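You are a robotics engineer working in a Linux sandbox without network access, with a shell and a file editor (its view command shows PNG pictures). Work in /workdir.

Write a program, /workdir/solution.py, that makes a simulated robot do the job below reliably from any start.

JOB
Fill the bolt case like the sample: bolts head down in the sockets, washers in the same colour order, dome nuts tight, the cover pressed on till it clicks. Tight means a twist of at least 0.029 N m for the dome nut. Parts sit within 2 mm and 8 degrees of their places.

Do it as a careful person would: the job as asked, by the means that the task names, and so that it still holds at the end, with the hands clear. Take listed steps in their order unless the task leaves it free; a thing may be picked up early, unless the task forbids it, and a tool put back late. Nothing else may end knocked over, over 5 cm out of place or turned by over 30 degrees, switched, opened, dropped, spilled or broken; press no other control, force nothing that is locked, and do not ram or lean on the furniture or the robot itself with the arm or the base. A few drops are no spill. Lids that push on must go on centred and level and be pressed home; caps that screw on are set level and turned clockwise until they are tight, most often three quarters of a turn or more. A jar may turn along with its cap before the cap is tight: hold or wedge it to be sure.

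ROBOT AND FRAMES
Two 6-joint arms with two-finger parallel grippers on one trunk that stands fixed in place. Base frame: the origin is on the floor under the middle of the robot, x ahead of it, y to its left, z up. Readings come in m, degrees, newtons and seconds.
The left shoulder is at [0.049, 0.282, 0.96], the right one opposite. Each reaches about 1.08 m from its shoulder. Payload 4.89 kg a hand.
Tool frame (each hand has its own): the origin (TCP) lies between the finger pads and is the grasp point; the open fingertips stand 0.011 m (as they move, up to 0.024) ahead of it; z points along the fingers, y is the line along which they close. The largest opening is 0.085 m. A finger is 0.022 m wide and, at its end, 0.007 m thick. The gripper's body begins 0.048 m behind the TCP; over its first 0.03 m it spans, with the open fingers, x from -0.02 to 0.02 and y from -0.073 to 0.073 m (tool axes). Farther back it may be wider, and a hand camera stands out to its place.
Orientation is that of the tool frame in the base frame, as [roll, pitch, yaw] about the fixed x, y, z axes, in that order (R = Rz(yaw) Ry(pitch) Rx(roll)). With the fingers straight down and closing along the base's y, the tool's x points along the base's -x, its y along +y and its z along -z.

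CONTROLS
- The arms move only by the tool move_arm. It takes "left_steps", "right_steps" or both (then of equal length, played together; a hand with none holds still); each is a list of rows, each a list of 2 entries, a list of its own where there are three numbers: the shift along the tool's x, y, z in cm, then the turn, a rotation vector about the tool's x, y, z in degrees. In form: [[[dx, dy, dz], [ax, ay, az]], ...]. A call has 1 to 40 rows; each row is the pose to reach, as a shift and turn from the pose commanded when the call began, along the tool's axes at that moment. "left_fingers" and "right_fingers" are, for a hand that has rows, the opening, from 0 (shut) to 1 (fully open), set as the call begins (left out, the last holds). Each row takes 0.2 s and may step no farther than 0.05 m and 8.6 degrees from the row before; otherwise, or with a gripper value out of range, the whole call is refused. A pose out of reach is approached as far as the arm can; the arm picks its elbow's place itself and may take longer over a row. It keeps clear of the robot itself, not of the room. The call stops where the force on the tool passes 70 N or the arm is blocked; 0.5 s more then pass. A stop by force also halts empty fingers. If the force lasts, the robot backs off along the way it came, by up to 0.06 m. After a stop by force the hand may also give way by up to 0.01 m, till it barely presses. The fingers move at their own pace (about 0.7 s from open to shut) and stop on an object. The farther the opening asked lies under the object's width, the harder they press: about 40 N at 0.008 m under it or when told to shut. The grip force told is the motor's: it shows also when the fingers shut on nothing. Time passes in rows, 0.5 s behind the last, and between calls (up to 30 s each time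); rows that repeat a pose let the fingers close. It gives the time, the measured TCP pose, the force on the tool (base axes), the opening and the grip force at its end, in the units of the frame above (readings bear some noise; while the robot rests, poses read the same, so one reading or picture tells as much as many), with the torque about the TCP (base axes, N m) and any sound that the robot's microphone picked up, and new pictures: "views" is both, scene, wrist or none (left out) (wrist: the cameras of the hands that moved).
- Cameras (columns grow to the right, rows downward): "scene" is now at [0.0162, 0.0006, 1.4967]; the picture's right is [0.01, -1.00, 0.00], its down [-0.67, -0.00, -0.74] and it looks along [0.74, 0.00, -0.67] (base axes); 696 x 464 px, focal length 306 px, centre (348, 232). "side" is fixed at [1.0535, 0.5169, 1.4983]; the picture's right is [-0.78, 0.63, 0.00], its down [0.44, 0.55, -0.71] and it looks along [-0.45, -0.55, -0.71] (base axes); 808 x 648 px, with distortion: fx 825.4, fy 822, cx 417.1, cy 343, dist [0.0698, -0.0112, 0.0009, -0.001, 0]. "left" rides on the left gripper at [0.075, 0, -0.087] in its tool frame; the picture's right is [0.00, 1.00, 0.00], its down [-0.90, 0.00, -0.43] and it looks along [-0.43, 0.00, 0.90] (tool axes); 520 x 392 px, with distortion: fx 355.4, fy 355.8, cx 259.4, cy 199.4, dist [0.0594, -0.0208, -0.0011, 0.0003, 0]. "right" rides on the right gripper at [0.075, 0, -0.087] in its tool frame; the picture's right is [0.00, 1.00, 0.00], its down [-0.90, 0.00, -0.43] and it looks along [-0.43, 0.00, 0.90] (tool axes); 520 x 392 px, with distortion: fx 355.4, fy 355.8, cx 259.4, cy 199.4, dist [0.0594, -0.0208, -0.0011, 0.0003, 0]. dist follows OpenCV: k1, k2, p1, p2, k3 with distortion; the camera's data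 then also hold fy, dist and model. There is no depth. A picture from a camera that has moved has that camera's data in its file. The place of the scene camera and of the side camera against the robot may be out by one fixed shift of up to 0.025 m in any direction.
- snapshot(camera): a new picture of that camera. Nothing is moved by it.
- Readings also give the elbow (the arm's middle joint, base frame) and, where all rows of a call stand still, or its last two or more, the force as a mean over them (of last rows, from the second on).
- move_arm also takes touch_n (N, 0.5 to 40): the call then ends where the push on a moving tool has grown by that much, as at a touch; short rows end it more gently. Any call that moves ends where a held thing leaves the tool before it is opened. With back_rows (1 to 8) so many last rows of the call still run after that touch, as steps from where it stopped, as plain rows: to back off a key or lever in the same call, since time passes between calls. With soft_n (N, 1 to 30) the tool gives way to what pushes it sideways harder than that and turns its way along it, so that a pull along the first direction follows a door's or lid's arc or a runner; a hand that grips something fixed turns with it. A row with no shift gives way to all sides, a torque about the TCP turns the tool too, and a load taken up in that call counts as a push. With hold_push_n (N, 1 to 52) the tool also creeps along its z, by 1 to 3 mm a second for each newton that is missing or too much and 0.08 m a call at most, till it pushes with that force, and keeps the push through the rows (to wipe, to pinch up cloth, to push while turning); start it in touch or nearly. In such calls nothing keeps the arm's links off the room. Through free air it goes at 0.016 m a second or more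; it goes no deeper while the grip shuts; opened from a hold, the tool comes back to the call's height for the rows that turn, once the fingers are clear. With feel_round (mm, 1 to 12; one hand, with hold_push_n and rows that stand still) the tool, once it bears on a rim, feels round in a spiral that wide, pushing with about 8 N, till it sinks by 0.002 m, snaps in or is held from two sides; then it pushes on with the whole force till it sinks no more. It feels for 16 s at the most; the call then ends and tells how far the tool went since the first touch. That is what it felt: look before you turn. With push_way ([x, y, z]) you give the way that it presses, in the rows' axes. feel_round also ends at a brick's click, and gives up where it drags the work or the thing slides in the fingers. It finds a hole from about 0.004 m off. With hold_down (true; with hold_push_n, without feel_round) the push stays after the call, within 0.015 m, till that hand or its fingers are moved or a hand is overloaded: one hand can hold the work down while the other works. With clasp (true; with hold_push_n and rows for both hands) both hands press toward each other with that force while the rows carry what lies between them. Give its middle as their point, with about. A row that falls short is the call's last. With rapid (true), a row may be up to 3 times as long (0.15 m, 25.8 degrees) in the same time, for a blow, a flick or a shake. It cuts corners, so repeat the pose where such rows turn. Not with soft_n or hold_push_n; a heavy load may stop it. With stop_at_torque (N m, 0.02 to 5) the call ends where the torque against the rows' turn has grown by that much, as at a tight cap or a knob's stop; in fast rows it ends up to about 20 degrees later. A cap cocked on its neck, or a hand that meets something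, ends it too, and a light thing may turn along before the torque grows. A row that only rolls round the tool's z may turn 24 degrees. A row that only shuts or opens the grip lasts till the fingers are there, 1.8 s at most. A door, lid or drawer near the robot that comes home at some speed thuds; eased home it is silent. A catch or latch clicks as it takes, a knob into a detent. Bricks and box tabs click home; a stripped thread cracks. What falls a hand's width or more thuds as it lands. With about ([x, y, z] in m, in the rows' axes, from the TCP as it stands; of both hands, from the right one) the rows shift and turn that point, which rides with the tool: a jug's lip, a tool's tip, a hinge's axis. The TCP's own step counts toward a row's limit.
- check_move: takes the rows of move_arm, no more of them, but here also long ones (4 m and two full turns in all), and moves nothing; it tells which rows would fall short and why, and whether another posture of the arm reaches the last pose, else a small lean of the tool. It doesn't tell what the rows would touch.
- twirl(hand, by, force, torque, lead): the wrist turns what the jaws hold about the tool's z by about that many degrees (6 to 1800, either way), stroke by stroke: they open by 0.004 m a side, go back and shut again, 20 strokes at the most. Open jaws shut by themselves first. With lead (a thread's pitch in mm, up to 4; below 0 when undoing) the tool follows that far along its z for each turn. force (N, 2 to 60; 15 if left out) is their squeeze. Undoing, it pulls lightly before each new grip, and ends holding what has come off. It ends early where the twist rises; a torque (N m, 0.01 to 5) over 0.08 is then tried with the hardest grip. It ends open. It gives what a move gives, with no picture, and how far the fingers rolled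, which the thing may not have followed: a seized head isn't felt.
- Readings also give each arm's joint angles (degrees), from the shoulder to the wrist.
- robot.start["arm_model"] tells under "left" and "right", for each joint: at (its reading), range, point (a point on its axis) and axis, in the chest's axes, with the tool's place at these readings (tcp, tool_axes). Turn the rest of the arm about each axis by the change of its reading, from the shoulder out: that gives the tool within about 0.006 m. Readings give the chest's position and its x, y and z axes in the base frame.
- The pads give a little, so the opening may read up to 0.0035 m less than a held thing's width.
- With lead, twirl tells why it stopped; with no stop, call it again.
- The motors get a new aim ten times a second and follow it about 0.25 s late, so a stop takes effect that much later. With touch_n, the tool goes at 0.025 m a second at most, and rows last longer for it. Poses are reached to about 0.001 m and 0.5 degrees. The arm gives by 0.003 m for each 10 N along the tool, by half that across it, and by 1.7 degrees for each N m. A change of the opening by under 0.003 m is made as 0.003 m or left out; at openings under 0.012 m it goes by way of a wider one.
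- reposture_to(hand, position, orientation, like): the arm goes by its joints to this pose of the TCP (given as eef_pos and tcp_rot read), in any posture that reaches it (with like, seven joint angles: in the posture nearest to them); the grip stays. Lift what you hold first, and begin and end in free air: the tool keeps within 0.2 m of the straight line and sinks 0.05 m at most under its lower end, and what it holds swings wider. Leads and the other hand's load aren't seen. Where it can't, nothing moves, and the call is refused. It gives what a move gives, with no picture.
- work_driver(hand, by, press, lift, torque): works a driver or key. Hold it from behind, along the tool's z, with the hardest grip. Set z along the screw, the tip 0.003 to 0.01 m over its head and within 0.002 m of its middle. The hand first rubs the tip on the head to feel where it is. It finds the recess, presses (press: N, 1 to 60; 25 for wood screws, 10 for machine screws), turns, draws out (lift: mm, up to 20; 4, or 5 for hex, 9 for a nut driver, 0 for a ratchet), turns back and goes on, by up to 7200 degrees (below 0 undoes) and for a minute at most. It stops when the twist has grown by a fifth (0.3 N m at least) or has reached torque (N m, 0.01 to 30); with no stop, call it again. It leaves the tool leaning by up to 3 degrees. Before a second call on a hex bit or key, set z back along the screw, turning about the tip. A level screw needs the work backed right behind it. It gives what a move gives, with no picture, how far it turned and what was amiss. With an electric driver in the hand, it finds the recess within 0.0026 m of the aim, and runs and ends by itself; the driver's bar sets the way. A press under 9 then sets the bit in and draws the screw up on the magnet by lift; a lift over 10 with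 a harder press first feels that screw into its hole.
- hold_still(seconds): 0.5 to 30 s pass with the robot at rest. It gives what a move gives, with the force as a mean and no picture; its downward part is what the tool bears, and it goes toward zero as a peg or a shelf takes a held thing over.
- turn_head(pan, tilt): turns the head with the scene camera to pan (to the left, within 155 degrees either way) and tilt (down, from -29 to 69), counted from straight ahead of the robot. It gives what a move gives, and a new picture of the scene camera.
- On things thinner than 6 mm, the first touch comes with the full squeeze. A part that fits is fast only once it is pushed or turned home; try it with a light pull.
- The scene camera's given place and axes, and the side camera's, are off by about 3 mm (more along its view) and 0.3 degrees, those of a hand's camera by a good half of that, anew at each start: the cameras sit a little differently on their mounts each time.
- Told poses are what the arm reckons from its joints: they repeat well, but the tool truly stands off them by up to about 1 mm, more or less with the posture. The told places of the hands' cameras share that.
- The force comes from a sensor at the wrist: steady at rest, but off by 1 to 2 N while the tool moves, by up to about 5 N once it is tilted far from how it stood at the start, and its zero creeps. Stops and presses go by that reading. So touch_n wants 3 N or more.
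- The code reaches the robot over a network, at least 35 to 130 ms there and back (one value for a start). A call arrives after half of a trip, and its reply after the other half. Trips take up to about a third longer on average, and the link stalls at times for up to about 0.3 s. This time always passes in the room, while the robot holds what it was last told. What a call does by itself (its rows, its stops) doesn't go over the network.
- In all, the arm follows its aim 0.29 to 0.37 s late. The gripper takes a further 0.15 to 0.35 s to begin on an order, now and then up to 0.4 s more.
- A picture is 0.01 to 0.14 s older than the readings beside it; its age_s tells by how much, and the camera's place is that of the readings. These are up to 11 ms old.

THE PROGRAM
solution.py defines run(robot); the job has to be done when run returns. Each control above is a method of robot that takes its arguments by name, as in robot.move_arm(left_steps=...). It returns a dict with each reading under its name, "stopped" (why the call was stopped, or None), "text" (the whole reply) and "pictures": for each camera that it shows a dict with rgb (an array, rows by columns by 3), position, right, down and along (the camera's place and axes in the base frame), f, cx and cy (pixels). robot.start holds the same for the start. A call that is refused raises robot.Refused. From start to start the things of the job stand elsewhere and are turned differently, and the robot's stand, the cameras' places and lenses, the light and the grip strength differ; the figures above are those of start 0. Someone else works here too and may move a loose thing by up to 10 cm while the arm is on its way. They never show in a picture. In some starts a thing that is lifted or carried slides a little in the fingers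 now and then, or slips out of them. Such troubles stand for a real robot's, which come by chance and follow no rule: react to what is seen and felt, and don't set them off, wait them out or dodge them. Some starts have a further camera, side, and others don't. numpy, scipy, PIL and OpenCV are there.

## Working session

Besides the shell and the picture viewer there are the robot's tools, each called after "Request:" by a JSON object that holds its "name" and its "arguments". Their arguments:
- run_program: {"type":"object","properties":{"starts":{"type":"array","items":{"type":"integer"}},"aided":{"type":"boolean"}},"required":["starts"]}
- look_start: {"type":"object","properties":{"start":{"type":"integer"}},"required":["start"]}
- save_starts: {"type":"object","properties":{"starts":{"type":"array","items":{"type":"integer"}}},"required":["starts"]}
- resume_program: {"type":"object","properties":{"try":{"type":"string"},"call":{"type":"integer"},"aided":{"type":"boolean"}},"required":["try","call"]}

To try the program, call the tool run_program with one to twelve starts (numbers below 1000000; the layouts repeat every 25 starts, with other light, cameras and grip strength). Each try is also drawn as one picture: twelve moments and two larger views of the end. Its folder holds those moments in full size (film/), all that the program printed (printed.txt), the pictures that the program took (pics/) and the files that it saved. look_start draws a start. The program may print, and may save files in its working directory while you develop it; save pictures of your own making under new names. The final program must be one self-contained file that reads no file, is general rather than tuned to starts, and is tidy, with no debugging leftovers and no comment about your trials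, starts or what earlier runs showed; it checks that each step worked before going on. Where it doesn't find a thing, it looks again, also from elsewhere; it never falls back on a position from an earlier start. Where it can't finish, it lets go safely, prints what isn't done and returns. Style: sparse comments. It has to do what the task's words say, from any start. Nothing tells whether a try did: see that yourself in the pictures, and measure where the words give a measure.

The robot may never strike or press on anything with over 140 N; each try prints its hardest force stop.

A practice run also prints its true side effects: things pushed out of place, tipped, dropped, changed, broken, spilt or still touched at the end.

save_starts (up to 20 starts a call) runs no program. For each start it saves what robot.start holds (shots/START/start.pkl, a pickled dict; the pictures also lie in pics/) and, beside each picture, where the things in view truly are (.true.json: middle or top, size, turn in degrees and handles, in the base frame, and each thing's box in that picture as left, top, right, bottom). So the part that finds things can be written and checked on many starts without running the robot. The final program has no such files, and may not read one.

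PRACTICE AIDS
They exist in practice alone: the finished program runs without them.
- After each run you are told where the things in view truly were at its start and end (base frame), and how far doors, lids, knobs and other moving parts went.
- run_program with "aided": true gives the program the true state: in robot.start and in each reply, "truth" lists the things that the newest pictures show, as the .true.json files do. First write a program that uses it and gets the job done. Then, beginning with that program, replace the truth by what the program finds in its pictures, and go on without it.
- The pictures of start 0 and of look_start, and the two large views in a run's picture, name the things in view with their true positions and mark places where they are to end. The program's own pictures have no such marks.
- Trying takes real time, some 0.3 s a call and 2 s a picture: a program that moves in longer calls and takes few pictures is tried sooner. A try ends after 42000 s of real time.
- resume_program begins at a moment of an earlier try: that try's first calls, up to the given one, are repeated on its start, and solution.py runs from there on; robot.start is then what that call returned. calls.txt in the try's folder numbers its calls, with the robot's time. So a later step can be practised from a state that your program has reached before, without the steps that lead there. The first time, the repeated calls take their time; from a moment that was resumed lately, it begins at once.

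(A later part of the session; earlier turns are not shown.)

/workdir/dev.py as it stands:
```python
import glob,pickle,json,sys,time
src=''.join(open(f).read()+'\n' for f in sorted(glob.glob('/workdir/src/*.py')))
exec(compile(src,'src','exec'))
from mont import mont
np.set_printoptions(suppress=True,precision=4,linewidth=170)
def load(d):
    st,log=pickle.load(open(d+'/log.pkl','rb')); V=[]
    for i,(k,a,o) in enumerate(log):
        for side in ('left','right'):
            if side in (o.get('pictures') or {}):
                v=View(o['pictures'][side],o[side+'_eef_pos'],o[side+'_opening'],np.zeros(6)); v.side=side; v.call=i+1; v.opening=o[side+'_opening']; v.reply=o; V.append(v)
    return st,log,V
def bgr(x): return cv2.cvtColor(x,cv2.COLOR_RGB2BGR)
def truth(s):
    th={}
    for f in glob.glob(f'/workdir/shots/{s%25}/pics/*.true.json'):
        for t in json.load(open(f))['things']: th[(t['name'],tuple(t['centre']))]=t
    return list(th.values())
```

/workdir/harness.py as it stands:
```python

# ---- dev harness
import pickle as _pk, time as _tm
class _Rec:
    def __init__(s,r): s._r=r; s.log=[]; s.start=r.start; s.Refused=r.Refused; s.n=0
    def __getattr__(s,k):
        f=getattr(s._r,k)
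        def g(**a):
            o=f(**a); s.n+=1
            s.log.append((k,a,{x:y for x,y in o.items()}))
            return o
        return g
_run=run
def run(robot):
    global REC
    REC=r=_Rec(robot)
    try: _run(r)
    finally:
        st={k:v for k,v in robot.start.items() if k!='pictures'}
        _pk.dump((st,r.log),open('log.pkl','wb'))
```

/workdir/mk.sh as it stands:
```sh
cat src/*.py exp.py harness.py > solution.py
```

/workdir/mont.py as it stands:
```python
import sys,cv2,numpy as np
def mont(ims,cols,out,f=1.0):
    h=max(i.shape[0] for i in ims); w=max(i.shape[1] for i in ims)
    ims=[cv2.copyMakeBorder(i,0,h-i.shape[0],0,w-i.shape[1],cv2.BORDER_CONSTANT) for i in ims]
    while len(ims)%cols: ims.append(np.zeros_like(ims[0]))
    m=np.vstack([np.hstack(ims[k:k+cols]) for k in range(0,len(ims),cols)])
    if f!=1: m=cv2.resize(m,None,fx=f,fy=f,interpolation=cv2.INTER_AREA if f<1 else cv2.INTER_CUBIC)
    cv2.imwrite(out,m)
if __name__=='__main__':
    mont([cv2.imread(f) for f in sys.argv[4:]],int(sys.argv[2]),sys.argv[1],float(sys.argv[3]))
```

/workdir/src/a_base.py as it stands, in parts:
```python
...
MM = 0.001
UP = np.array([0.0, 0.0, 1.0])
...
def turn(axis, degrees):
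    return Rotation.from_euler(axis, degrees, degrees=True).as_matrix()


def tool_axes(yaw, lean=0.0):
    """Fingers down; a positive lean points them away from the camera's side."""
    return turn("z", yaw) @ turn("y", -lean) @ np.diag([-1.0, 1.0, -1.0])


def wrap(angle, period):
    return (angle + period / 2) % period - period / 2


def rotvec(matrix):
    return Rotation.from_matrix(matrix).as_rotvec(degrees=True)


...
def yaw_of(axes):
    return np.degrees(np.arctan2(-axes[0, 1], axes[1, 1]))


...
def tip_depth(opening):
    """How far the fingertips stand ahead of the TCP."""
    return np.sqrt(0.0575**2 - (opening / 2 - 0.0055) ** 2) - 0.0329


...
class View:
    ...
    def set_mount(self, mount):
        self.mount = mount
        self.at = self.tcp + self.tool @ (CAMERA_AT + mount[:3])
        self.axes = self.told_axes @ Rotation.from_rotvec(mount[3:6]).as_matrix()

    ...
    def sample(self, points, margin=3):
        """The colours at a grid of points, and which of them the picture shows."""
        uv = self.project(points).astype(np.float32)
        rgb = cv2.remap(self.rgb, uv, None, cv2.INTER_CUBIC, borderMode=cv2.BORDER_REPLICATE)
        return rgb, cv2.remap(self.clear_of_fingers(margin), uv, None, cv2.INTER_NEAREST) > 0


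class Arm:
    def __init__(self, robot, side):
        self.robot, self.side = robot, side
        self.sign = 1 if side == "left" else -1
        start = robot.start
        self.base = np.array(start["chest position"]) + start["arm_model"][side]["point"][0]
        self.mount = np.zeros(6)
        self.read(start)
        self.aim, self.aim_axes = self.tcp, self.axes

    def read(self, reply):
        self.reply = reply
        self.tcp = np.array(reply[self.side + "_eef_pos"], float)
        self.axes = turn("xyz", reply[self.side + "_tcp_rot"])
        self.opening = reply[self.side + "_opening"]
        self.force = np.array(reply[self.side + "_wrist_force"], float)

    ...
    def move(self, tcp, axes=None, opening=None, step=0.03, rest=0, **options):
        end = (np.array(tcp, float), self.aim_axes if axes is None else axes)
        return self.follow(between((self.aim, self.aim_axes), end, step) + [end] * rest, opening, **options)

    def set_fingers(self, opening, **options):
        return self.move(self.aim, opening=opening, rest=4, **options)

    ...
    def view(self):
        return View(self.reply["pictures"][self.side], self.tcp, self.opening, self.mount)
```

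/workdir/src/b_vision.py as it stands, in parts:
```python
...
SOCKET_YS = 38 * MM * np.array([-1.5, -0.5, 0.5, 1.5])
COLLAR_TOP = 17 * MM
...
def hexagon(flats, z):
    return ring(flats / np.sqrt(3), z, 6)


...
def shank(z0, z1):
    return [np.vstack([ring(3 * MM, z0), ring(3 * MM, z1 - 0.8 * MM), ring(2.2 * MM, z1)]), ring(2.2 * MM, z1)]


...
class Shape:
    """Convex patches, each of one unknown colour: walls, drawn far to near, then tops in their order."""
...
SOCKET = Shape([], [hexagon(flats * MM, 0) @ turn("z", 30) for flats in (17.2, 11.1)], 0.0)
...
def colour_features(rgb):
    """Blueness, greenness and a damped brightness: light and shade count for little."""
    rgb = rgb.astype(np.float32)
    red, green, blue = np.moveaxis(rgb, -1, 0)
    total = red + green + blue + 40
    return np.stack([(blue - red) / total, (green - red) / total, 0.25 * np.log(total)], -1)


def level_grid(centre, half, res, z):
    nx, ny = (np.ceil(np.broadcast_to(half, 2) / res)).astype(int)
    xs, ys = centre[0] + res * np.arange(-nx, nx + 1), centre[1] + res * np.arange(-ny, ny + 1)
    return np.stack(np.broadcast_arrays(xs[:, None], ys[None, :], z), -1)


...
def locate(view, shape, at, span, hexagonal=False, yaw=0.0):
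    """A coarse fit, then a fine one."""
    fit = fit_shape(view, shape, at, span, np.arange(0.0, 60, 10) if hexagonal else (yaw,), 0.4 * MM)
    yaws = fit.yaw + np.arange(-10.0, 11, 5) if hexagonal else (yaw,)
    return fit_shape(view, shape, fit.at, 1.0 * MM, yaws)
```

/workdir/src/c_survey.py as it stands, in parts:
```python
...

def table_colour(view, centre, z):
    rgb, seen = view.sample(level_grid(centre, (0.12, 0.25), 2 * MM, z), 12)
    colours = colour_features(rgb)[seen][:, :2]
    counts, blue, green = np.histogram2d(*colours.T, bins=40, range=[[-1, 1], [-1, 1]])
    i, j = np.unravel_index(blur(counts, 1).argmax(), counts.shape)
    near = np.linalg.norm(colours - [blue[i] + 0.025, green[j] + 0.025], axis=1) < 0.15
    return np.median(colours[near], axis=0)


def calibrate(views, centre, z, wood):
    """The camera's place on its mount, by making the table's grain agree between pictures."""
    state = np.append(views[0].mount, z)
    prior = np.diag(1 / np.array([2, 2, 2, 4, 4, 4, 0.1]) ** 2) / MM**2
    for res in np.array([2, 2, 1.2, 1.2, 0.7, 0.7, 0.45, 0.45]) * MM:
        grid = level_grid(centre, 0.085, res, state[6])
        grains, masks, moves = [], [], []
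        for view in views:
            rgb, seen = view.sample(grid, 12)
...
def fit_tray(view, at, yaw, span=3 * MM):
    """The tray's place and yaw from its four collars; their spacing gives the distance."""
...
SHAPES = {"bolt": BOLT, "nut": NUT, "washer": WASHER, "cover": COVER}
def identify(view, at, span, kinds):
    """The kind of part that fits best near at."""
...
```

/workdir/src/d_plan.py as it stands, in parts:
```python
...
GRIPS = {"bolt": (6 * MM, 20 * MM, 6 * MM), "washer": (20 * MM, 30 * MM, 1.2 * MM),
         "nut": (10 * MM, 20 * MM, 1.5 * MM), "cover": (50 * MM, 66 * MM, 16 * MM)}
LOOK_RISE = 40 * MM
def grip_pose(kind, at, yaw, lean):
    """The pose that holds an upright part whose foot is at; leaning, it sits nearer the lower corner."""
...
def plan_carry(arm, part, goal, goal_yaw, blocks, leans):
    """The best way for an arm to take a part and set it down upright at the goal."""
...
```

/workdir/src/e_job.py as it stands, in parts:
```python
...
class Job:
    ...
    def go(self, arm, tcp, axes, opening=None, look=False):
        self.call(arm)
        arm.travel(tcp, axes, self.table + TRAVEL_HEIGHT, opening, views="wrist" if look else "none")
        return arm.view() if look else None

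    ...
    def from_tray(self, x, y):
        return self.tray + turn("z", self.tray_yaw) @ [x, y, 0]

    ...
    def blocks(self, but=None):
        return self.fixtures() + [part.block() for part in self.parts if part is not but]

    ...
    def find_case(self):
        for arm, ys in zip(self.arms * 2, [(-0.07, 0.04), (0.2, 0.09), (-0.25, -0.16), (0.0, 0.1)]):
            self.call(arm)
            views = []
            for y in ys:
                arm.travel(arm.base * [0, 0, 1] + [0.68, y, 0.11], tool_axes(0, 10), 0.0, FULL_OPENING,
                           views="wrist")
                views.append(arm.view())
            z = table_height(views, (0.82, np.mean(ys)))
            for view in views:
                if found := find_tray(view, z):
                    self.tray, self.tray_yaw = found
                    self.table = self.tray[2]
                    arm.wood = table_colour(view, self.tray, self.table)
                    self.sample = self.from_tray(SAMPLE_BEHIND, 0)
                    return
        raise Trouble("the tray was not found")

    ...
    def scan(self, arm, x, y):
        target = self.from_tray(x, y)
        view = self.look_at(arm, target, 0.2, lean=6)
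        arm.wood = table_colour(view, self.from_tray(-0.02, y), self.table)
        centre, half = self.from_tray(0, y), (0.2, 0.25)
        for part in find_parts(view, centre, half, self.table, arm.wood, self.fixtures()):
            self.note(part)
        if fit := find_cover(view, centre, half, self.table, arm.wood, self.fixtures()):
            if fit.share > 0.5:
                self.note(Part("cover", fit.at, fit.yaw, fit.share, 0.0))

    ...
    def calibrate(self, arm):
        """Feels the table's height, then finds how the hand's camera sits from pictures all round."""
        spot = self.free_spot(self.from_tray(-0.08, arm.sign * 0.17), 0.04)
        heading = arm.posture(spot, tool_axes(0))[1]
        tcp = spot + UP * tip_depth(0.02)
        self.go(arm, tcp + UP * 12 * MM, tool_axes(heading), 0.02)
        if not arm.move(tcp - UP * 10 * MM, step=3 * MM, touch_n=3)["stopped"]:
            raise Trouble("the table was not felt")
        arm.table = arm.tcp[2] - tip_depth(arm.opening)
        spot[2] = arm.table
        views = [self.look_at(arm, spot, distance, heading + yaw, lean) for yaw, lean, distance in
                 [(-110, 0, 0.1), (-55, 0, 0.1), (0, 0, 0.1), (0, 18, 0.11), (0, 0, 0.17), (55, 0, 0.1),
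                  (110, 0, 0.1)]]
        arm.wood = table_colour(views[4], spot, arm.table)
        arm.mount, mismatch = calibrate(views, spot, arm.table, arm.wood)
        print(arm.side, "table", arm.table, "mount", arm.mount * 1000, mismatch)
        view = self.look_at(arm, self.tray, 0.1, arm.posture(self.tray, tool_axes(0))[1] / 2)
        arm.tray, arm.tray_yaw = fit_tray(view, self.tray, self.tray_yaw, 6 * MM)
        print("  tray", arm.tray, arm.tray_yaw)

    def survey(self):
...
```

View /workdir/v/a.png

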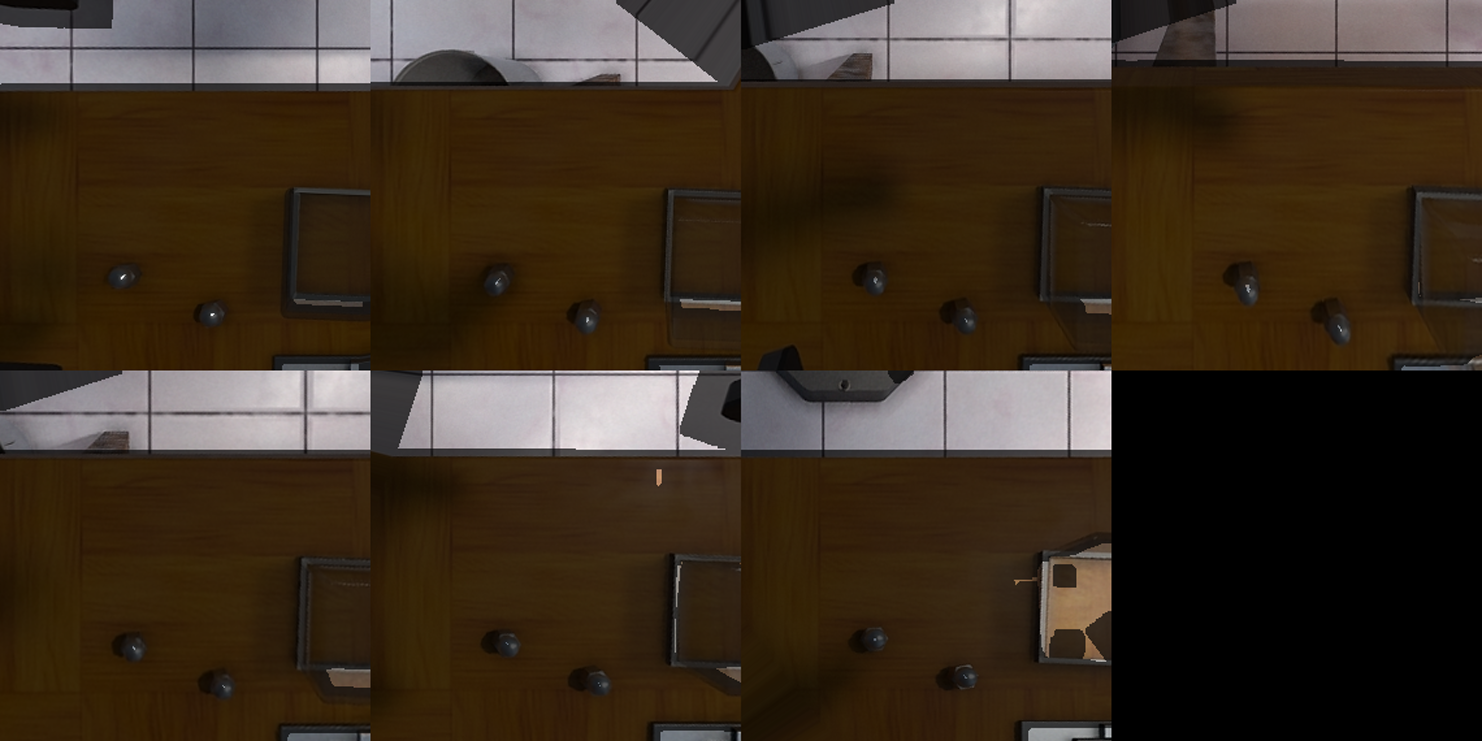

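```bash
cd /workdir && python - <<'E'
import re
p='src/c_survey.py'; s=open(p).read()
old=s[s.index('def table_colour'):s.index('def calibrate')]
new='''def table_colour(view, tray):
    """The usual colour of the table top round the tray."""
    grid = level_grid(tray[:2] - [0.05, 0], (0.09, 0.22), 2 * MM, tray[2])
    rgb, seen = view.sample(grid, 12)
    beside = (np.abs(grid[..., :2] - tray[:2]) > [0.04, 0.115]).any(-1)
    return np.median(colour_features(rgb)[seen & beside][:, :2], axis=0)


'''
s=s.replace(old,new); open(p,'w').write(s)
p='src/e_job.py'; s=open(p).read()
s=s.replace("                    arm.wood = table_colour(view, self.tray, self.table)\n","")
s=s.replace("        arm.wood = table_colour(view, self.from_tray(-0.02, y), self.table)\n","        if arm.wood is None:\n            arm.wood = table_colour(view, self.tray)\n")
s=s.replace("        arm.wood = table_colour(views[4], spot, arm.table)\n","")
open(p,'w').write(s)
p='src/a_base.py'; s=open(p).read()
s=s.replace("        self.mount = np.zeros(6)\n","        self.mount, self.wood = np.zeros(6), None\n")
open(p,'w').write(s)
E
cat > t3.py <<'E'
from dev import *
st,log,V=load('runs/007_start17')
views=V[5:12]
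spot=np.array([0.79,-0.0543,0.7997]); tray=np.array([.9,.095,.8])
for v in V: print(v.side,table_colour(v,tray))
wood=table_colour(V[3],tray)
m,mis=calibrate(views,spot,spot[2],wood); print(m*1000,mis)
V[12].set_mount(m); print(fit_tray(V[12],tray,0,6*MM))
E
python t3.py; cat shots/0/pics/000_scene.true.json | head -c 2500; cat runs/007_start17/calls.txt | cut -c1-150 | tail -12
```

```text
right [-0.4011 -0.1786]
right [-0.4128 -0.1828]
left [-0.3989 -0.1722]
right [-0.4042 -0.1797]
right [-0.4187 -0.1776]
right [-0.4473 -0.1939]
right [-0.4336 -0.1869]
right [-0.4087 -0.1831]
right [-0.4075 -0.1823]
right [-0.3877 -0.1765]
right [-0.3369 -0.1595]
right [-0.3324 -0.1596]
right [-0.2997 -0.1466]
left [-0.4333 -0.1813]
left [-0.4228 -0.1793]
left [-0.427  -0.1786]
left [-0.4339 -0.1762]
left [-0.4269 -0.1786]
left [-0.4311 -0.1818]
left [-0.4231 -0.1789]
left [-0.3968 -0.1728]
left [-0.3795 -0.1625]
left [-0.3293 -0.1455]
[ 0.1787 -1.4417  0.4169  1.1098  1.4985  1.105 ] 0.0911086137267642
(array([0.9001, 0.0951, 0.7994]), np.float64(-0.007560436874838578))
{"time_s": 0.0, "things": [{"name": "short plate bolt", "centre": [0.772, 0.265, 0.808], "size": [0.01, 0.012, 0.016], "yaw": 87.0, "tilt": 0, "foot_top_z": [0.8, 0.816]}, {"name": "blue trim washer", "centre": [0.706, 0.177, 0.803], "size": [0.02, 0.019, 0.006], "yaw": 92.0, "tilt": 0, "foot_top_z": [0.8, 0.806], "box": [292, 241, 298, 247]}, {"name": "short plate bolt", "centre": [0.742, -0.201, 0.808], "size": [0.01, 0.012, 0.016], "yaw": 65.0, "tilt": 0, "foot_top_z": [0.8, 0.816]}, {"name": "red trim washer", "centre": [0.768, 0.203, 0.803], "size": [0.02, 0.019, 0.006], "yaw": 68.0, "tilt": 0, "foot_top_z": [0.8, 0.806]}, {"name": "short plate bolt", "centre": [0.817, 0.252, 0.808], "size": [0.01, 0.012, 0.016],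 "yaw": -137.0, "tilt": 0, "foot_top_z": [0.8, 0.816]}, {"name": "purple trim washer", "centre": [0.736, 0.255, 0.803], "size": [0.02, 0.019, 0.006], "yaw": -92.0, "tilt": 0, "foot_top_z": [0.8, 0.806]}, {"name": "short plate bolt", "centre": [0.705, 0.217, 0.808], "size": [0.01, 0.012, 0.016], "yaw": 70.0, "tilt": 0, "foot_top_z": [0.8, 0.816]}, {"name": "green trim washer", "centre": [0.811, 0.146, 0.803], "size": [0.02, 0.019, 0.006], "yaw": 136.0, "tilt": 0, "foot_top_z": [0.8, 0.806]}, {"name": "dome nut", "centre": [0.778, -0.147, 0.806], "size": [0.01, 0.012, 0.012], "yaw": -98.0, "tilt": 0, "foot_top_z": [0.8, 0.812]}, {"name": "dome nut", "centre": [0.867, -0.206, 0.806], "size": [0.01, 0.012, 0.012], "yaw": 45.0, "tilt": 0, "foot_top_z": [0.8, 0.812]}, {"name": "dome nut", "centre": [0.912, -0.23, 0.806], "size": [0.01, 0.012, 0.012], "yaw": 61.0, "tilt": 0, "foot_top_z": [0.8, 0.812]}, {"name": "dome nut", "centre": [0.782, -0.201, 0.806], "size": [0.01, 0.012, 0.012], "yaw": 43.0, "tilt": 0, "foot_top_z": [0.8, 0.812]}, {"name": "clear case cover", "centre": [0.716, 0.051, 0.817], "size": [0.168, 0.05, 0.034], "yaw": -86.0, "tilt": 0, "foot_top_z": [0.8, 0.834], "box": [307, 229, 362, 250]}, {"name": "bolt case tray", "centre": [0.8, -0.005, 0.81], "size": [0.17, 0.052, 0.014], "yaw": -90.0, "tilt": 0, "foot_top_z": [0.803, 0.817], "box": [327, 219, 378, 230]}, {"name": "finished sample", "centre": [0.895, -0.005, 0.834], "size": [0.18, 0.056, 0.068], "yaw": -90.0, "tilt": 0, "foot_top_z": [0.8, 0.868], "box": [327, 189, 378, 214]}]}20 78.5 s move_arm
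21 85.5 s move_arm
22 90.5 s move_arm
23 92.5 s move_arm
24 97.9 s move_arm
25 101.4 s move_arm
26 105.0 s move_arm
27 107.5 s move_arm
28 109.6 s move_arm
29 112.8 s move_arm
30 116.3 s move_arm
31 123.0 s move_arm
```

```bash
cd /workdir && cat > exp.py <<'E'

def tr(arm, name=None):
    out=[]
    for t in (arm.reply.get("truth") or []):
        if isinstance(t,dict) and np.linalg.norm(np.array(t['centre'])[:2]-arm.tcp[:2])<0.03: out.append((t['name'],t['centre'],t['yaw'],t['tilt']))
    return out
def show(arm,tag):
    r=arm.reply
    print(tag,'tcp',np.round(arm.tcp*1000,1),'aim-tcp',np.round((arm.aim-arm.tcp)*1000,1),'op %.1f'%(arm.opening*1000),'F',arm.force,'M',r[arm.side+'_moment'],'ff',r[arm.side+'_finger_force'],r['stopped'],tr(arm))

def settle(arm,tcp,axes,within=0.25*MM):
    for k in range(6):
        arm.move(tcp,axes,step=0.015,rest=1)
        miss=(arm.tcp-tcp)
        print('   settle',np.round(miss*1000,2),np.round(rotvec(arm.axes@axes.T),2))
        if np.linalg.norm(miss[:2])<within: return
        arm.move(tcp+UP*6*MM,axes)

def pick(job,part,plan):
    arm=plan.arm
    width,wide,height=GRIPS[part.kind]
    part.at[2]=arm.table
    tcp,axes=grip_pose(part.kind,part.at,plan.pick_yaw,plan.lean)
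    view=job.go(arm,tcp+UP*LOOK_RISE,axes,wide,look=True)
    seen=identify(view,part.at,6*MM,['washer'] if part.kind=='washer' else ['bolt','nut'])
    print('look',seen,tr(arm))
    if seen.kind!=part.kind:
        part.kind=seen.kind; part.at=seen.at; part.yaw=seen.yaw; return None
    yaw=plan.pick_yaw+(wrap(seen.yaw-part.yaw,60) if part.kind=='nut' else 0)
    tcp,axes=grip_pose(part.kind,seen.at,yaw,plan.lean)
    arm.move(tcp+UP*2*MM,axes,step=0.012)
    arm.move(tcp-UP*(height+3*MM),step=1.5*MM,touch_n=3); show(arm,'touch')
    z=arm.tcp[2]-tip_depth(arm.opening)
    print('  table',z,arm.table)
    arm.move(tcp,axes,views='wrist',rest=1); 
    fit=locate(arm.view(),SHAPES[part.kind],seen.at,2*MM,part.kind!='washer')
    print('straddle',fit,tr(arm))
    arm.set_fingers(width-4*MM); show(arm,'grip')
    foot=arm.axes.T@(seen.at-arm.tcp); foot[1]=0
    rel=seen.yaw-yaw_of(arm.axes)
    arm.move(tcp+UP*30*MM,views='wrist'); show(arm,'lift')
    job.parts.remove(part)
    return foot,rel

def seat(arm,k):
    return arm.tray+turn('z',arm.tray_yaw)[:,1]*SOCKET_YS[k]

BOLT_IN = Shape([], [hexagon(17.2 * MM, 0) @ turn("z", 30), hexagon(10.6 * MM, 0) @ turn("z", 30)]+shank(0,12*MM), 6*MM)
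def carry(job,kind,k,cands):
    while True:
        plans=[(plan_carry(arm,p,seat(arm,k)+UP*0.014,job.tray_yaw+30,job.blocks(p),[0,5,10,15,20]),p) for p in cands() for arm in job.arms]
        plan,part=min(plans,key=lambda x:x[0].cost)
        print('plan',kind,k,plan.arm.side,plan.cost,plan.lean,plan.pick_yaw,plan.place_yaw)
        h=pick(job,part,plan)
        if h: return plan,h

def run(robot):
    np.set_printoptions(suppress=True,precision=4,linewidth=170)
    job=Job(robot); job.survey()
    for kind,k in [('bolt',0),('bolt',3),('washer',0),('washer',3),('nut',0)]:
        if kind=='washer':
            c=lambda:[min((p for p in job.parts if p.kind=='washer'),key=lambda p:abs(wrap(p.hue-job.hues[k],360)))]
        else: c=lambda:[p for p in job.parts if p.kind==kind]
        plan,(foot,rel)=carry(job,kind,k,c); arm=plan.arm
        yaw=plan.place_yaw
        if kind=='bolt': yaw+=wrap(arm.tray_yaw+30-rel-yaw,60)
        axes=tool_axes(yaw,plan.lean)
        top=seat(arm,k)+UP*COLLAR_TOP
        view=job.go(arm,top+UP*(42*MM)-axes@foot,axes,look=True)
        fit=locate(view,SOCKET if kind=='bolt' else BOLT_IN,top,3*MM,yaw=arm.tray_yaw)
        print('target',fit,top)
        top=fit.at if fit.share>0.5 and kind!='nut' else top
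        entry=top+UP*(0 if kind=='bolt' else 12*MM)
        settle(arm,entry+UP*2*MM-axes@foot,axes)
        arm.move(arm.aim-UP*18*MM,step=1*MM,touch_n=4,views='wrist'); show(arm,'down')
        print('  foot z over collar',(arm.tcp+arm.axes@foot-top)*1000)
        if kind=='nut':
            for n in range(3):
                r=robot.twirl(hand=arm.side,by=720,lead=1.0,torque=0.04,force=20); arm.read(r); print(r['text'][:900])
                r=robot.snapshot(camera=arm.side); print(r.get('truth'))
                arm.aim,arm.aim_axes=arm.tcp,arm.axes
        arm.set_fingers(GRIPS[kind][1]); show(arm,'open')
        arm.move(arm.aim+UP*35*MM,views='wrist'); show(arm,'up')
E
sh mk.sh
```

```text
(no output)
```

Request:
{"name": "run_program", "arguments": {"starts": [0], "aided": true}}

```text
start 0: the program ran to its end; ended at 404 s after 111 calls; force stops 0; side effects: none; picture: runs/008_start0/film.png
truly, at the start (base frame, m): short plate bolt middle [0.772, 0.265, 0.808], turned 87.0 degrees; blue trim washer middle [0.706, 0.177, 0.803], turned 92.0 degrees; short plate bolt middle [0.742, -0.201, 0.808], turned 65.0 degrees; red trim washer middle [0.768, 0.203, 0.803], turned 68.0 degrees; short plate bolt middle [0.817, 0.252, 0.808], turned -137.0 degrees; purple trim washer middle [0.736, 0.255, 0.803], turned -92.0 degrees; short plate bolt middle [0.705, 0.217, 0.808], turned 70.0 degrees; green trim washer middle [0.811, 0.146, 0.803], turned 136.0 degrees; dome nut middle [0.778, -0.147, 0.806], turned -98.0 degrees; dome nut middle [0.867, -0.206, 0.806], turned 45.0 degrees; dome nut middle [0.912, -0.23, 0.806], turned 61.0 degrees; dome nut middle [0.782, -0.201, 0.806], turned 43.0 degrees; clear case cover middle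 [0.716, 0.051, 0.817], turned -86.0 degrees; bolt case tray middle [0.8, -0.005, 0.81], turned -90.0 degrees; finished sample middle [0.895, -0.005, 0.834], turned -90.0 degrees
truly, at the end (base frame, m): short plate bolt middle [0.8, 0.052, 0.821], turned 90.0 degrees; blue trim washer middle [0.8, 0.053, 0.82], turned 77.0 degrees; short plate bolt middle [0.742, -0.201, 0.808], turned 65.0 degrees; red trim washer middle [0.768, 0.203, 0.803], turned 68.0 degrees; short plate bolt middle [0.8, -0.062, 0.821], turned -148.0 degrees; purple trim washer middle [0.736, 0.255, 0.803], turned -92.0 degrees; short plate bolt middle [0.705, 0.217, 0.808], turned 70.0 degrees; green trim washer middle [0.801, -0.062, 0.82], turned 129.0 degrees; dome nut middle [0.778, -0.147, 0.806], turned -98.0 degrees; dome nut middle [0.867, -0.206, 0.806], turned 45.0 degrees; dome nut middle [0.912, -0.23, 0.806], turned 61.0 degrees; dome nut middle [0.8, -0.062, 0.829], turned 33.0 degrees; clear case cover middle [0.716, 0.051, 0.817], turned -86.0 degrees; bolt case tray middle [0.8, -0.005, 0.81], turned -90.0 degrees; finished sample middle [0.895, -0.005, 0.834], turned -90.0 degrees; packing slip middle [0.985, -0.045, 0.8], turned -87.0 degrees
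truly, parts that move: parcel scale tare button slides from 0 (shut) to 2 (open) mm: -0 at the start, -0 to -0 on the way, -0 at the end
742, -0.201, 0.808], 'size': [0.01, 0.012, 0.016], 'yaw': 65.0, 'tilt': 0, 'foot_top_z': [0.8, 0.816]}, {'name': 'red trim washer', 'centre': [0.768, 0.203, 0.803], 'size': [0.02, 0.019, 0.006], 'yaw': 68.0, 'tilt': 0, 'foot_top_z': [0.8, 0.806]}, {'name': 'short plate bolt', 'centre': [0.8, -0.062, 0.821], 'size': [0.01, 0.012, 0.016], 'yaw': -148.0, 'tilt': 0, 'foot_top_z': [0.813, 0.829]}, {'name': 'purple trim washer', 'centre': [0.736, 0.255, 0.803], 'size': [0.02, 0.019, 0.006], 'yaw': -92.0, 'tilt': 0, 'foot_top_z': [0.8, 0.806]}, {'name': 'short plate bolt', 'centre': [0.705, 0.217, 0.808], 'size': [0.01, 0.012, 0.016], 'yaw': 70.0, 'tilt': 0, 'foot_top_z': [0.8, 0.816]}, {'name': 'green trim washer', 'centre': [0.801, -0.062, 0.82], 'size': [0.02, 0.019, 0.006], 'yaw': 129.0, 'tilt': 0, 'foot_top_z': [0.817, 0.823]}, {'name': 'dome nut', 'centre': [0.778, -0.147, 0.806], 'size': [0.01, 0.012, 0.012], 'yaw': -98.0, 'tilt': 0, 'foot_top_z': [0.8, 0.812]}, {'name': 'dome nut', 'centre': [0.867, -0.206, 0.806], 'size': [0.01, 0.012, 0.012], 'yaw': 45.0, 'tilt': 0, 'foot_top_z': [0.8, 0.812]}, {'name': 'dome nut', 'centre': [0.912, -0.23, 0.806], 'size': [0.01, 0.012, 0.012], 'yaw': 61.0, 'tilt': 0, 'foot_top_z': [0.8, 0.812]}, {'name': 'dome nut', 'centre': [0.8, -0.062, 0.829], 'size': [0.01, 0.012, 0.012], 'yaw': 33.0, 'tilt': 0, 'foot_top_z': [0.823, 0.835]}, {'name': 'clear case cover', 'centre': [0.716, 0.051, 0.817], 'size': [0.168, 0.05, 0.034], 'yaw': -86.0, 'tilt': 0, 'foot_top_z': [0.8, 0.834]}, {'name': 'bolt case tray', 'centre': [0.8, -0.005, 0.81], 'size': [0.17, 0.052, 0.014], 'yaw': -90.0, 'tilt': 0, 'foot_top_z':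 [0.803, 0.817]}, {'name': 'finished sample', 'centre': [0.895, -0.005, 0.834], 'size': [0.18, 0.056, 0.068], 'yaw': -90.0, 'tilt': 0, 'foot_top_z': [0.8, 0.868]}, {'name': 'packing slip', 'centre': [0.985, -0.045, 0.8], 'size': [0.105, 0.074, 0.0], 'yaw': -87.0, 'tilt': 0, 'foot_top_z': [0.8, 0.8]}]
open tcp [799.9 -61.  850.6] aim-tcp [0. 0. 0.] op 20.0 F [ 0.3 -0.8  0.8] M [0.09, 0.07, -0.02] ff 0.0 None [('short plate bolt', [0.8, -0.062, 0.821], -148.0, 0), ('green trim washer', [0.801, -0.062, 0.82], 129.0, 0), ('dome nut', [0.8, -0.062, 0.829], 33.0, 0)]
up tcp [799.6 -61.1 885.7] aim-tcp [ 0.2  0.1 -0.1] op 20.0 F [ 0.  -0.7 -0.3] M [0.06, 0.01, -0.02] ff 0.1 None [('short plate bolt', [0.8, -0.062, 0.821], -148.0, 0), ('green trim washer', [0.801, -0.062, 0.82], 129.0, 0), ('dome nut', [0.8, -0.062, 0.829], 33.0, 0)]
```

```bash
cd /workdir && grep -v "^\[{'name" runs/008_start0/printed.txt | grep -v '^Part' | cut -c1-420
```

```text
[ 0.7987 -0.0066  0.8004] 0.20863160183901452 [ 0.8937 -0.0063  0.8004] [np.float64(151.6132191140941), np.float64(-99.22317428952537), np.float64(-5.163671812465746), np.float64(-134.9208620823422)]
right table 0.799976357408134 mount [-0.813   0.5916  0.5791  0.1888  4.6504  2.0277] 0.06605190102178131
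  tray [ 0.8002 -0.0049  0.8003] 0.12601483950087772
left table 0.798876357408134 mount [-0.253  -0.0746 -0.9587  1.0673  1.7512  0.4619] 0.12234315437959449
  tray [ 0.7998 -0.0053  0.7979] -0.11992495633864922
plan bolt 0 left 7.793007883430056 0 -3.802848160266876 -14.791368398160984
look Part(kind='bolt', at=array([0.817 , 0.252 , 0.7989]), yaw=np.float64(43.75622496008873), share=np.float32(0.7480209), range=np.float64(0.1754430004873945), hue=0.0) [('short plate bolt', [0.817, 0.252, 0.808], -137.0, 0)]
touch tcp [817.1 251.9 823. ] aim-tcp [0. 0. 0.] op 19.5 F [0.3 0.2 0.9] M [-0.01, 0.01, 0.01] ff 0.0 stopped in row 8 (left hand): the force on the tool changed by as much as was asked; the commanded pose now lies on the row's line, as far along as the tool got [('short plate bolt', [0.817, 0.252, 0.808], -137.0, 0)]
  table 0.7985572803226076 0.798876357408134
straddle Fit(at=array([0.8171, 0.2518, 0.7989]), yaw=np.float64(42.81099706888199), energy=np.float64(0.0013489524978481978), share=np.float32(0.57864445)) [('short plate bolt', [0.817, 0.252, 0.808], -137.0, 0)]
grip tcp [816.9 251.7 829.5] aim-tcp [ 0.   0.1 -0.1] op 5.6 F [ 0.5  0.3 -0.2] M [-0.03, 0.05, -0.01] ff 17.3 None [('short plate bolt', [0.817, 0.252, 0.808], -137.0, 0)]
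lift tcp [816.8 251.9 859.2] aim-tcp [0.1 0.1 0.2] op 5.6 F [-0.2 -0.4  0.3] M [0.06, -0.05, -0.01] ff 17.5 None [('short plate bolt', [0.817, 0.252, 0.838], -137.0, 0)]
target Fit(at=array([ 0.7998, -0.0625,  0.8149]), yaw=-0.11992495633864922, energy=np.float64(0.001037221823032722), share=np.float32(0.7242611)) [ 0.7997 -0.0623  0.8149]
   settle [0.07 0.17 0.45] [-0.    0.    0.28]
down tcp [800.2 -62.3 844.5] aim-tcp [0. 0. 0.] op 5.6 F [0.7 0.1 0.8] M [-0.02, 0.13, -0.01] ff 17.0 stopped in row 7 (left hand): the force on the tool changed by as much as was asked; the commanded pose now lies on the row's line, as far along as the tool got [('short plate bolt', [0.801, -0.062, 0.824], -151.0, 0)]
  foot z over collar [ 0.4702  0.1728 -1.0493]
open tcp [800.3 -62.4 844.5] aim-tcp [-0.1  0.1  0. ] op 20.0 F [0.7 0.2 0.4] M [-0.05, 0.1, 0.0] ff 0.1 None [('short plate bolt', [0.8, -0.062, 0.821], -151.0, 0)]
up tcp [800.1 -62.3 879.9] aim-tcp [ 0.1 -0.  -0.3] op 20.0 F [ 0.   0.  -0.1] M [0.02, 0.0, -0.01] ff 0.1 None [('short plate bolt', [0.8, -0.062, 0.821], -151.0, 0)]
plan bolt 3 left 7.978624013678063 0 -15.561890131793916 -14.791368398160984
look Part(kind='bolt', at=array([0.7723, 0.2645, 0.7989]), yaw=np.float64(27.60981196537614), share=np.float32(0.76578784), range=np.float64(0.1746875494436357), hue=0.0) [('short plate bolt', [0.772, 0.265, 0.808], 87.0, 0)]
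touch tcp [772.9 264.4 823.2] aim-tcp [0. 0. 0.] op 20.0 F [0.  0.  0.9] M [0.02, -0.04, 0.01] ff 0.0 stopped in row 8 (left hand): the force on the tool changed by as much as was asked; the commanded pose now lies on the row's line, as far along as the tool got [('short plate bolt', [0.772, 0.265, 0.808], 87.0, 0)]
  table 0.798776357408134 0.798876357408134
straddle Fit(at=array([0.7726, 0.2643, 0.7989]), yaw=np.float64(27.287407517433167), energy=np.float64(0.0010641167729709298), share=np.float32(0.5607778)) [('short plate bolt', [0.772, 0.265, 0.808], 87.0, 0)]
grip tcp [771.9 264.5 829.3] aim-tcp [0.4 0.  0. ] op 5.6 F [ 0.3 -0.2  0. ] M [0.03, 0.01, -0.01] ff 37.9 None [('short plate bolt', [0.772, 0.265, 0.808], 87.0, 0)]
lift tcp [772.4 264.5 858.8] aim-tcp [-0.   0.   0.4] op 5.6 F [ 0.4 -0.1 -0.1] M [0.01, 0.05, -0.01] ff 37.9 None [('short plate bolt', [0.773, 0.265, 0.838], 87.0, 0)]
target Fit(at=array([0.8   , 0.0517, 0.8149]), yaw=-0.11992495633864922, energy=np.float64(0.0009352956261867374), share=np.float32(0.6987491)) [0.7999 0.0517 0.8149]
   settle [-0.35 -0.16 -0.25] [ 0.26  0.25 -0.17]
   settle [-0.35 -0.16  0.35] [ 0.26  0.25 -0.17]
   settle [-0.35 -0.16  0.45] [-0.29 -0.34 -0.17]
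   settle [ 0.05 -0.16 -0.25] [-0.    0.    0.13]
down tcp [799.6  51.5 844. ] aim-tcp [0. 0. 0.] op 5.6 F [-0.1  0.2  0.6] M [-0.03, -0.01, 0.0] ff 37.9 stopped in row 7 (left hand): the force on the tool changed by as much as was asked; the commanded pose now lies on the row's line, as far along as the tool got [('short plate bolt', [0.8, 0.052, 0.823], 89.0, 0)]
  foot z over collar [-0.0493 -0.2598 -1.3485]
open tcp [799.7  51.5 844.2] aim-tcp [-0.1  0.  -0.1] op 20.0 F [0.  0.2 0.5] M [-0.04, -0.01, 0.01] ff 0.0 None [('short plate bolt', [0.8, 0.052, 0.821], 90.0, 0)]
up tcp [799.6  52.2 879.4] aim-tcp [ 0.  -0.5 -0.2] op 20.0 F [ 0.2 -0.5 -0.1] M [0.08, 0.02, 0.0] ff 0.1 None [('short plate bolt', [0.8, 0.052, 0.821], 90.0, 0)]
plan washer 0 right 25.071904571202747 10 30.0 15.208631601839016
look Part(kind='washer', at=array([0.8113, 0.1462, 0.8   ]), yaw=0.0, share=np.float32(0.5851448), range=np.float64(0.16559006245143368), hue=np.float64(150.1848023408537)) [('green trim washer', [0.811, 0.146, 0.803], 136.0, 0)]
touch tcp [811.4 146.5 825.7] aim-tcp [0. 0. 0.] op 29.6 F [ 0.2 -1.1  1.4] M [0.19, 0.02, 0.02] ff 0.2 stopped in row 5 (right hand): the force on the tool changed by as much as was asked; the commanded pose now lies on the row's line, as far along as the tool got [('green trim washer', [0.811, 0.146, 0.803], 136.0, 0)]
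  table 0.8018570709250923 0.799976357408134
straddle Fit(at=array([0.8119, 0.1466, 0.8   ]), yaw=0.0, energy=np.float64(0.003380818150762918), share=np.float32(0.44841105)) [('green trim washer', [0.811, 0.146, 0.803], 136.0, 0)]
grip tcp [810.8 145.6 826.9] aim-tcp [0.3 0.4 0.1] op 19.2 F [ 0.2 -0.7  0.6] M [0.08, 0.08, 0.0] ff 19.1 None [('green trim washer', [0.811, 0.146, 0.803], 137.0, 0)]
lift tcp [810.9 145.9 857.1] aim-tcp [0.1 0.1 0. ] op 19.2 F [ 0.2 -0.8 -0.2] M [0.09, 0.06, 0.0] ff 18.5 None [('green trim washer', [0.811, 0.146, 0.833], 137.0, 0)]
target Fit(at=array([ 0.8001, -0.0621,  0.8173]), yaw=0.12601483950087772, energy=np.float64(0.0009244663336912931), share=np.float32(0.44413134)) [ 0.8003 -0.0619  0.8173]
   settle [-0.14 -0.13 -0.09] [ 0.22 -0.05 -0.07]
down tcp [799.8 -62.2 843.5] aim-tcp [0. 0. 0.] op 19.2 F [ 0.6 -1.3  1.7] M [0.16, 0.13, 0.03] ff 18.9 stopped in row 19 (right hand): the force on the tool changed by as much as was asked; the commanded pose now lies on the row's line, as far along as the tool got [('short plate bolt', [0.8, -0.062, 0.821], -151.0, 0), ('green trim washer', [0.8, -0.062, 0.82], 123.0, 0)]
  foot z over collar [ 0.2964 -0.0727 -0.6836]
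open tcp [799.8 -62.2 843.5] aim-tcp [0. 0. 0.] op 30.4 F [ 0.4 -1.   1. ] M [0.1, 0.12, 0.02] ff 0.0 None [('short plate bolt', [0.8, -0.062, 0.821], -151.0, 0), ('green trim washer', [0.8, -0.062, 0.82], 123.0, 0)]
up tcp [799.6 -62.3 878.2] aim-tcp [0.1 0.1 0.2] op 30.4 F [ 1.2 -0.8  0.4] M [0.09, 0.21, -0.01] ff 0.0 None [('short plate bolt', [0.8, -0.062, 0.821], -151.0, 0), ('green trim washer', [0.8, -0.062, 0.82], 123.0, 0)]
plan washer 3 right 16.430192279422116 0 45.0 30.208631601839016
look Part(kind='washer', at=array([0.7058, 0.1772, 0.8   ]), yaw=0.0, share=np.float32(0.6649882), range=np.float64(0.16973787057770706), hue=np.float64(-139.1066053508691)) [('blue trim washer', [0.706, 0.177, 0.803], 92.0, 0)]
touch tcp [705.  176.9 823.9] aim-tcp [0. 0. 0.] op 30.4 F [-0.4 -0.4  1.3] M [0.05, -0.04, 0.01] ff 0.0 stopped in row 5 (right hand): the force on the tool changed by as much as was asked; the commanded pose now lies on the row's line, as far along as the tool got [('blue trim washer', [0.706, 0.177, 0.803], 92.0, 0)]
  table 0.8001240791870127 0.799976357408134
straddle Fit(at=array([0.7057, 0.1776, 0.8   ]), yaw=0.0, energy=np.float64(0.005817588348043965), share=np.float32(0.5632194)) [('blue trim washer', [0.706, 0.177, 0.803], 92.0, 0)]
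grip tcp [705.7 178.1 826.1] aim-tcp [ 0.  -0.4 -0.3] op 20.0 F [ 0.  -0.1  0.8] M [-0.02, 0.01, 0.0] ff 18.1 None [('blue trim washer', [0.705, 0.177, 0.803], 92.0, 0)]
lift tcp [706.2 177.3 855.8] aim-tcp [-0.3 -0.1 -0.1] op 20.0 F [-0.6 -0.1  0.3] M [-0.02, -0.04, -0.01] ff 18.3 None [('blue trim washer', [0.706, 0.177, 0.833], 92.0, 0)]
target Fit(at=array([0.8003, 0.0523, 0.8173]), yaw=0.12601483950087772, energy=np.float64(0.0007264765190833685), share=np.float32(0.43014923)) [0.8001 0.0521 0.8173]
   settle [-0.11 -0.36  0.21] [ 0.14 -0.04  0.19]
   settle [-0.11  0.74  0.01] [ 0.14 -0.04  0.19]
   settle [0.79 0.14 0.21] [-0.22 -0.01 -0.11]
   settle [-0.41  0.24  0.11] [-0.22 -0.01 -0.11]
   settle [0.29 0.24 0.11] [ 0.36 -0.02 -0.11]
   settle [ 0.09  0.04 -0.19] [-0.22 -0.01 -0.11]
down tcp [800.7  52.5 842.8] aim-tcp [0. 0. 0.] op 19.5 F [ 0.  -1.3  1.7] M [0.16, 0.01, 0.0] ff 17.6 stopped in row 19 (right hand): the force on the tool changed by as much as was asked; the commanded pose now lies on the row's line, as far along as the tool got [('short plate bolt', [0.8, 0.052, 0.821], 90.0, 0), ('blue trim washer', [0.8, 0.052, 0.82], 77.0, 0)]
  foot z over collar [ 0.0942 -0.0565 -0.5877]
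open tcp [800.7  52.5 842.8] aim-tcp [0. 0. 0.] op 30.1 F [-0.1 -1.6  1.1] M [0.2, 0.03, 0.0] ff 0.0 None [('short plate bolt', [0.8, 0.052, 0.821], 90.0, 0), ('blue trim washer', [0.8, 0.052, 0.82], 77.0, 0)]
up tcp [800.6  52.6 877.7] aim-tcp [ 0.1 -0.1  0.1] op 30.1 F [-0.4 -0.7  0.2] M [0.08, -0.03, -0.01] ff 0.1 None [('short plate bolt', [0.8, 0.052, 0.821], 90.0, 0), ('blue trim washer', [0.8, 0.052, 0.82], 77.0, 0)]
plan nut 0 right 15.937452824274931 0 15.277975928038359 15.208631601839016
look Part(kind='nut', at=array([ 0.7824, -0.2001,  0.8   ]), yaw=np.float64(41.36755630373955), share=np.float32(0.5930931), range=np.float64(0.16933656333030606), hue=0.0) [('dome nut', [0.782, -0.201, 0.806], 43.0, 0)]
touch tcp [ 782.6 -200.4  824.6] aim-tcp [0. 0. 0.] op 20.0 F [0.  0.3 1. ] M [-0.07, 0.01, 0.02] ff 0.0 stopped in row 5 (right hand): the force on the tool changed by as much as was asked; the commanded pose now lies on the row's line, as far along as the tool got [('dome nut', [0.782, -0.201, 0.806], 43.0, 0)]
  table 0.800176357408134 0.799976357408134
straddle Fit(at=array([ 0.7822, -0.2001,  0.8   ]), yaw=np.float64(46.42782881855965), energy=np.float64(0.0009513122119692618), share=np.float32(0.52550244)) [('dome nut', [0.782, -0.201, 0.806], 43.0, 0)]
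grip tcp [ 782.5 -200.7  825.5] aim-tcp [-0.1  0.3  0.3] op 9.9 F [-0.1  0.   0.4] M [0.0, 0.02, 0.01] ff 24.5 None [('dome nut', [0.782, -0.201, 0.806], 40.0, 0)]
lift tcp [ 782.8 -199.7  856.4] aim-tcp [-0.3 -0.3 -0.2] op 9.9 F [-0.3 -0.5 -0.6] M [0.06, -0.01, -0.01] ff 24.1 None [('dome nut', [0.782, -0.2, 0.837], 40.0, 0)]
target Fit(at=array([ 0.8003, -0.0616,  0.8173]), yaw=0.12601483950087772, energy=np.float64(0.0008570389838914786), share=np.float32(0.23515297)) [ 0.8003 -0.0619  0.8173]
   settle [-0.23  0.18 -0.29] [ 0.    0.   -0.11]
   settle [-0.33 -0.82  0.51] [ 0.    0.   -0.11]
   settle [-0.13 -0.12 -0.39] [ 0.    0.   -0.11]
down tcp [800.3 -61.8 854. ] aim-tcp [0. 0. 0.] op 9.9 F [-0.6 -0.4  1.6] M [0.04, -0.07, 0.0] ff 24.8 stopped in row 8 (right hand): the force on the tool changed by as much as was asked; the commanded pose now lies on the row's line, as far along as the tool got [('short plate bolt', [0.8, -0.062, 0.821], -151.0, 0), ('green trim washer', [0.8, -0.062, 0.82], 123.0, 0), ('dome nut', [0.8, -0.062, 0.834], 44.0, 0)]
  foot z over collar [ 0.0716  0.0835 11.2114]
clock: 310.9
left_eef_pos: [0.5407, 0.4198, 1.0609]
left_tcp_rot: [179.8, -0.3, 179.7]
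left_wrist_force: [-0.1, 0.2, 0.2]
left_mean force: [0.14, 0.25, 0.17]
left_moment: [-0.02, -0.03, 0.0]
left_opening: 0.02
left_finger_force: 0.0
left_joint angles: [-16.0, -2.8, 0.0, 104.7, 101.7, 90.2, -16.4]
left_elbow: [0.042, 0.408, 1.384]
right_eef_pos: [0.8001, -0.0621, 0.8524]
right_tcp_rot: [-179.5, 0.6, -164.8]
right_wrist_force: [-0.4, -0.1, 0.7]
right_mean force: [-0.37, 0.01, 0.8]
right_moment: [-0.03, -0.01, 0.01]
right_opening: 0.016
right_finger_force: 0.1
right_joint angles: [16.6, 52.6, 0.0, 56.0, 109.1, 90.5, 1.4]
right_elbow: [0.3822, -0.317, 1.2181]
chest position: [0.0001, -0.0002, 0.96]
chest axes: [[1.0, 0.0, 0.0], [0.0, 1.0, 0.0], [0.0, 0.0, 1.0]]
head pan, tilt: [0.4, 42.0]
fingers rolled: 720.0
strokes: 6
clock: 363.3
left_eef_pos: [0.5407, 0.4198, 1.0609]
left_tcp_rot: [179.8, -0.3, 179.7]
left_wrist_force: [0.2, 0.2, 0.3]
left_mean force: [0.15, 0.28, 0.33]
left_moment: [-0.02, 0.0, -0.01]
left_opening: 0.02
left_finger_force: 0.3
left_joint angles: [-16.0, -2.8, 0.0, 104.7, 101.7, 90.2, -16.4]
left_elbow: [0.042, 0.408, 1.384]
right_eef_pos: [0.8004, -0.0615, 0.8511]
right_tcp_rot: [-178.9, 0.6, -164.8]
right_wrist_force: [-0.4, -0.4, 1.0]
right_mean force: [-0.47, -0.61, 1.08]
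right_moment: [0.04, 0.01, -0.02]
right_opening: 0.016
right_finger_force: 0.1
right_joint angles: [16.8, 52.8, 0.0, 55.8, 109.1, 91.1, 1.6]
right_elbow: [0.3819, -0.3161, 1.217]
chest position: [0.0001, -0.0002, 0.96]
chest axes: [[1.0, 0.0, 0.0], [0.0, 1.0, 0.0], [0.0, 0.0, 1.0]]
head pan, tilt: [0.4, 42.0]
fingers rolled: 720.0
strokes: 6
clock: 401.1
left_eef_pos: [0.5407, 0.4198, 1.0609]
left_tcp_rot: [179.8, -0.3, 179.7]
left_wrist_force: [0.2, 0.4, 0.4]
left_mean force: [0.19, 0.27, 0.38]
left_moment: [-0.04, 0.0, -0.01]
left_opening: 0.02
left_finger_force: 0.1
left_joint angles: [-16.0, -2.8, 0.0, 104.7, 101.7, 90.2, -16.4]
left_elbow: [0.042, 0.408, 1.384]
right_eef_pos: [0.7999, -0.061, 0.8506]
right_tcp_rot: [-178.7, 0.2, -139.9]
right_wrist_force: [0.1, -1.0, 0.5]
right_mean force: [0.26, -0.98, 0.58]
right_moment: [0.1, 0.05, -0.02]
right_opening: 0.016
right_finger_force: 0.1
right_joint angles: [16.9, 52.7, 0.0, 56.0, 109.4, 91.2, -23.2]
right_elbow: [0.3821, -0.315, 1.217]
chest position: [0.0001, -0.0002, 0.96]
chest axes: [[1.0, 0.0, 0.0], [0.0, 1.0, 0.0], [0.0, 0.0, 1.0]]
head pan, tilt: [0.4, 42.0]
fingers rolled: 381.0
strokes: 5
stopped: the twist at the wrist rose to the torque asked for
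open tcp [799.9 -61.  850.6] aim-tcp [0. 0. 0.] op 20.0 F [ 0.3 -0.8  0.8] M [0.09, 0.07, -0.02] ff 0.0 None [('short plate bolt', [0.8, -0.062, 0.821], -148.0, 0), ('green trim washer', [0.801, -0.062, 0.82], 129.0, 0), ('dome nut', [0.8, -0.062, 0.829], 33.0, 0)]
up tcp [799.6 -61.1 885.7] aim-tcp [ 0.2  0.1 -0.1] op 20.0 F [ 0.  -0.7 -0.3] M [0.06, 0.01, -0.02] ff 0.1 None [('short plate bolt', [0.8, -0.062, 0.821], -148.0, 0), ('green trim washer', [0.801, -0.062, 0.82], 129.0, 0), ('dome nut', [0.8, -0.062, 0.829], 33.0, 0)]
```

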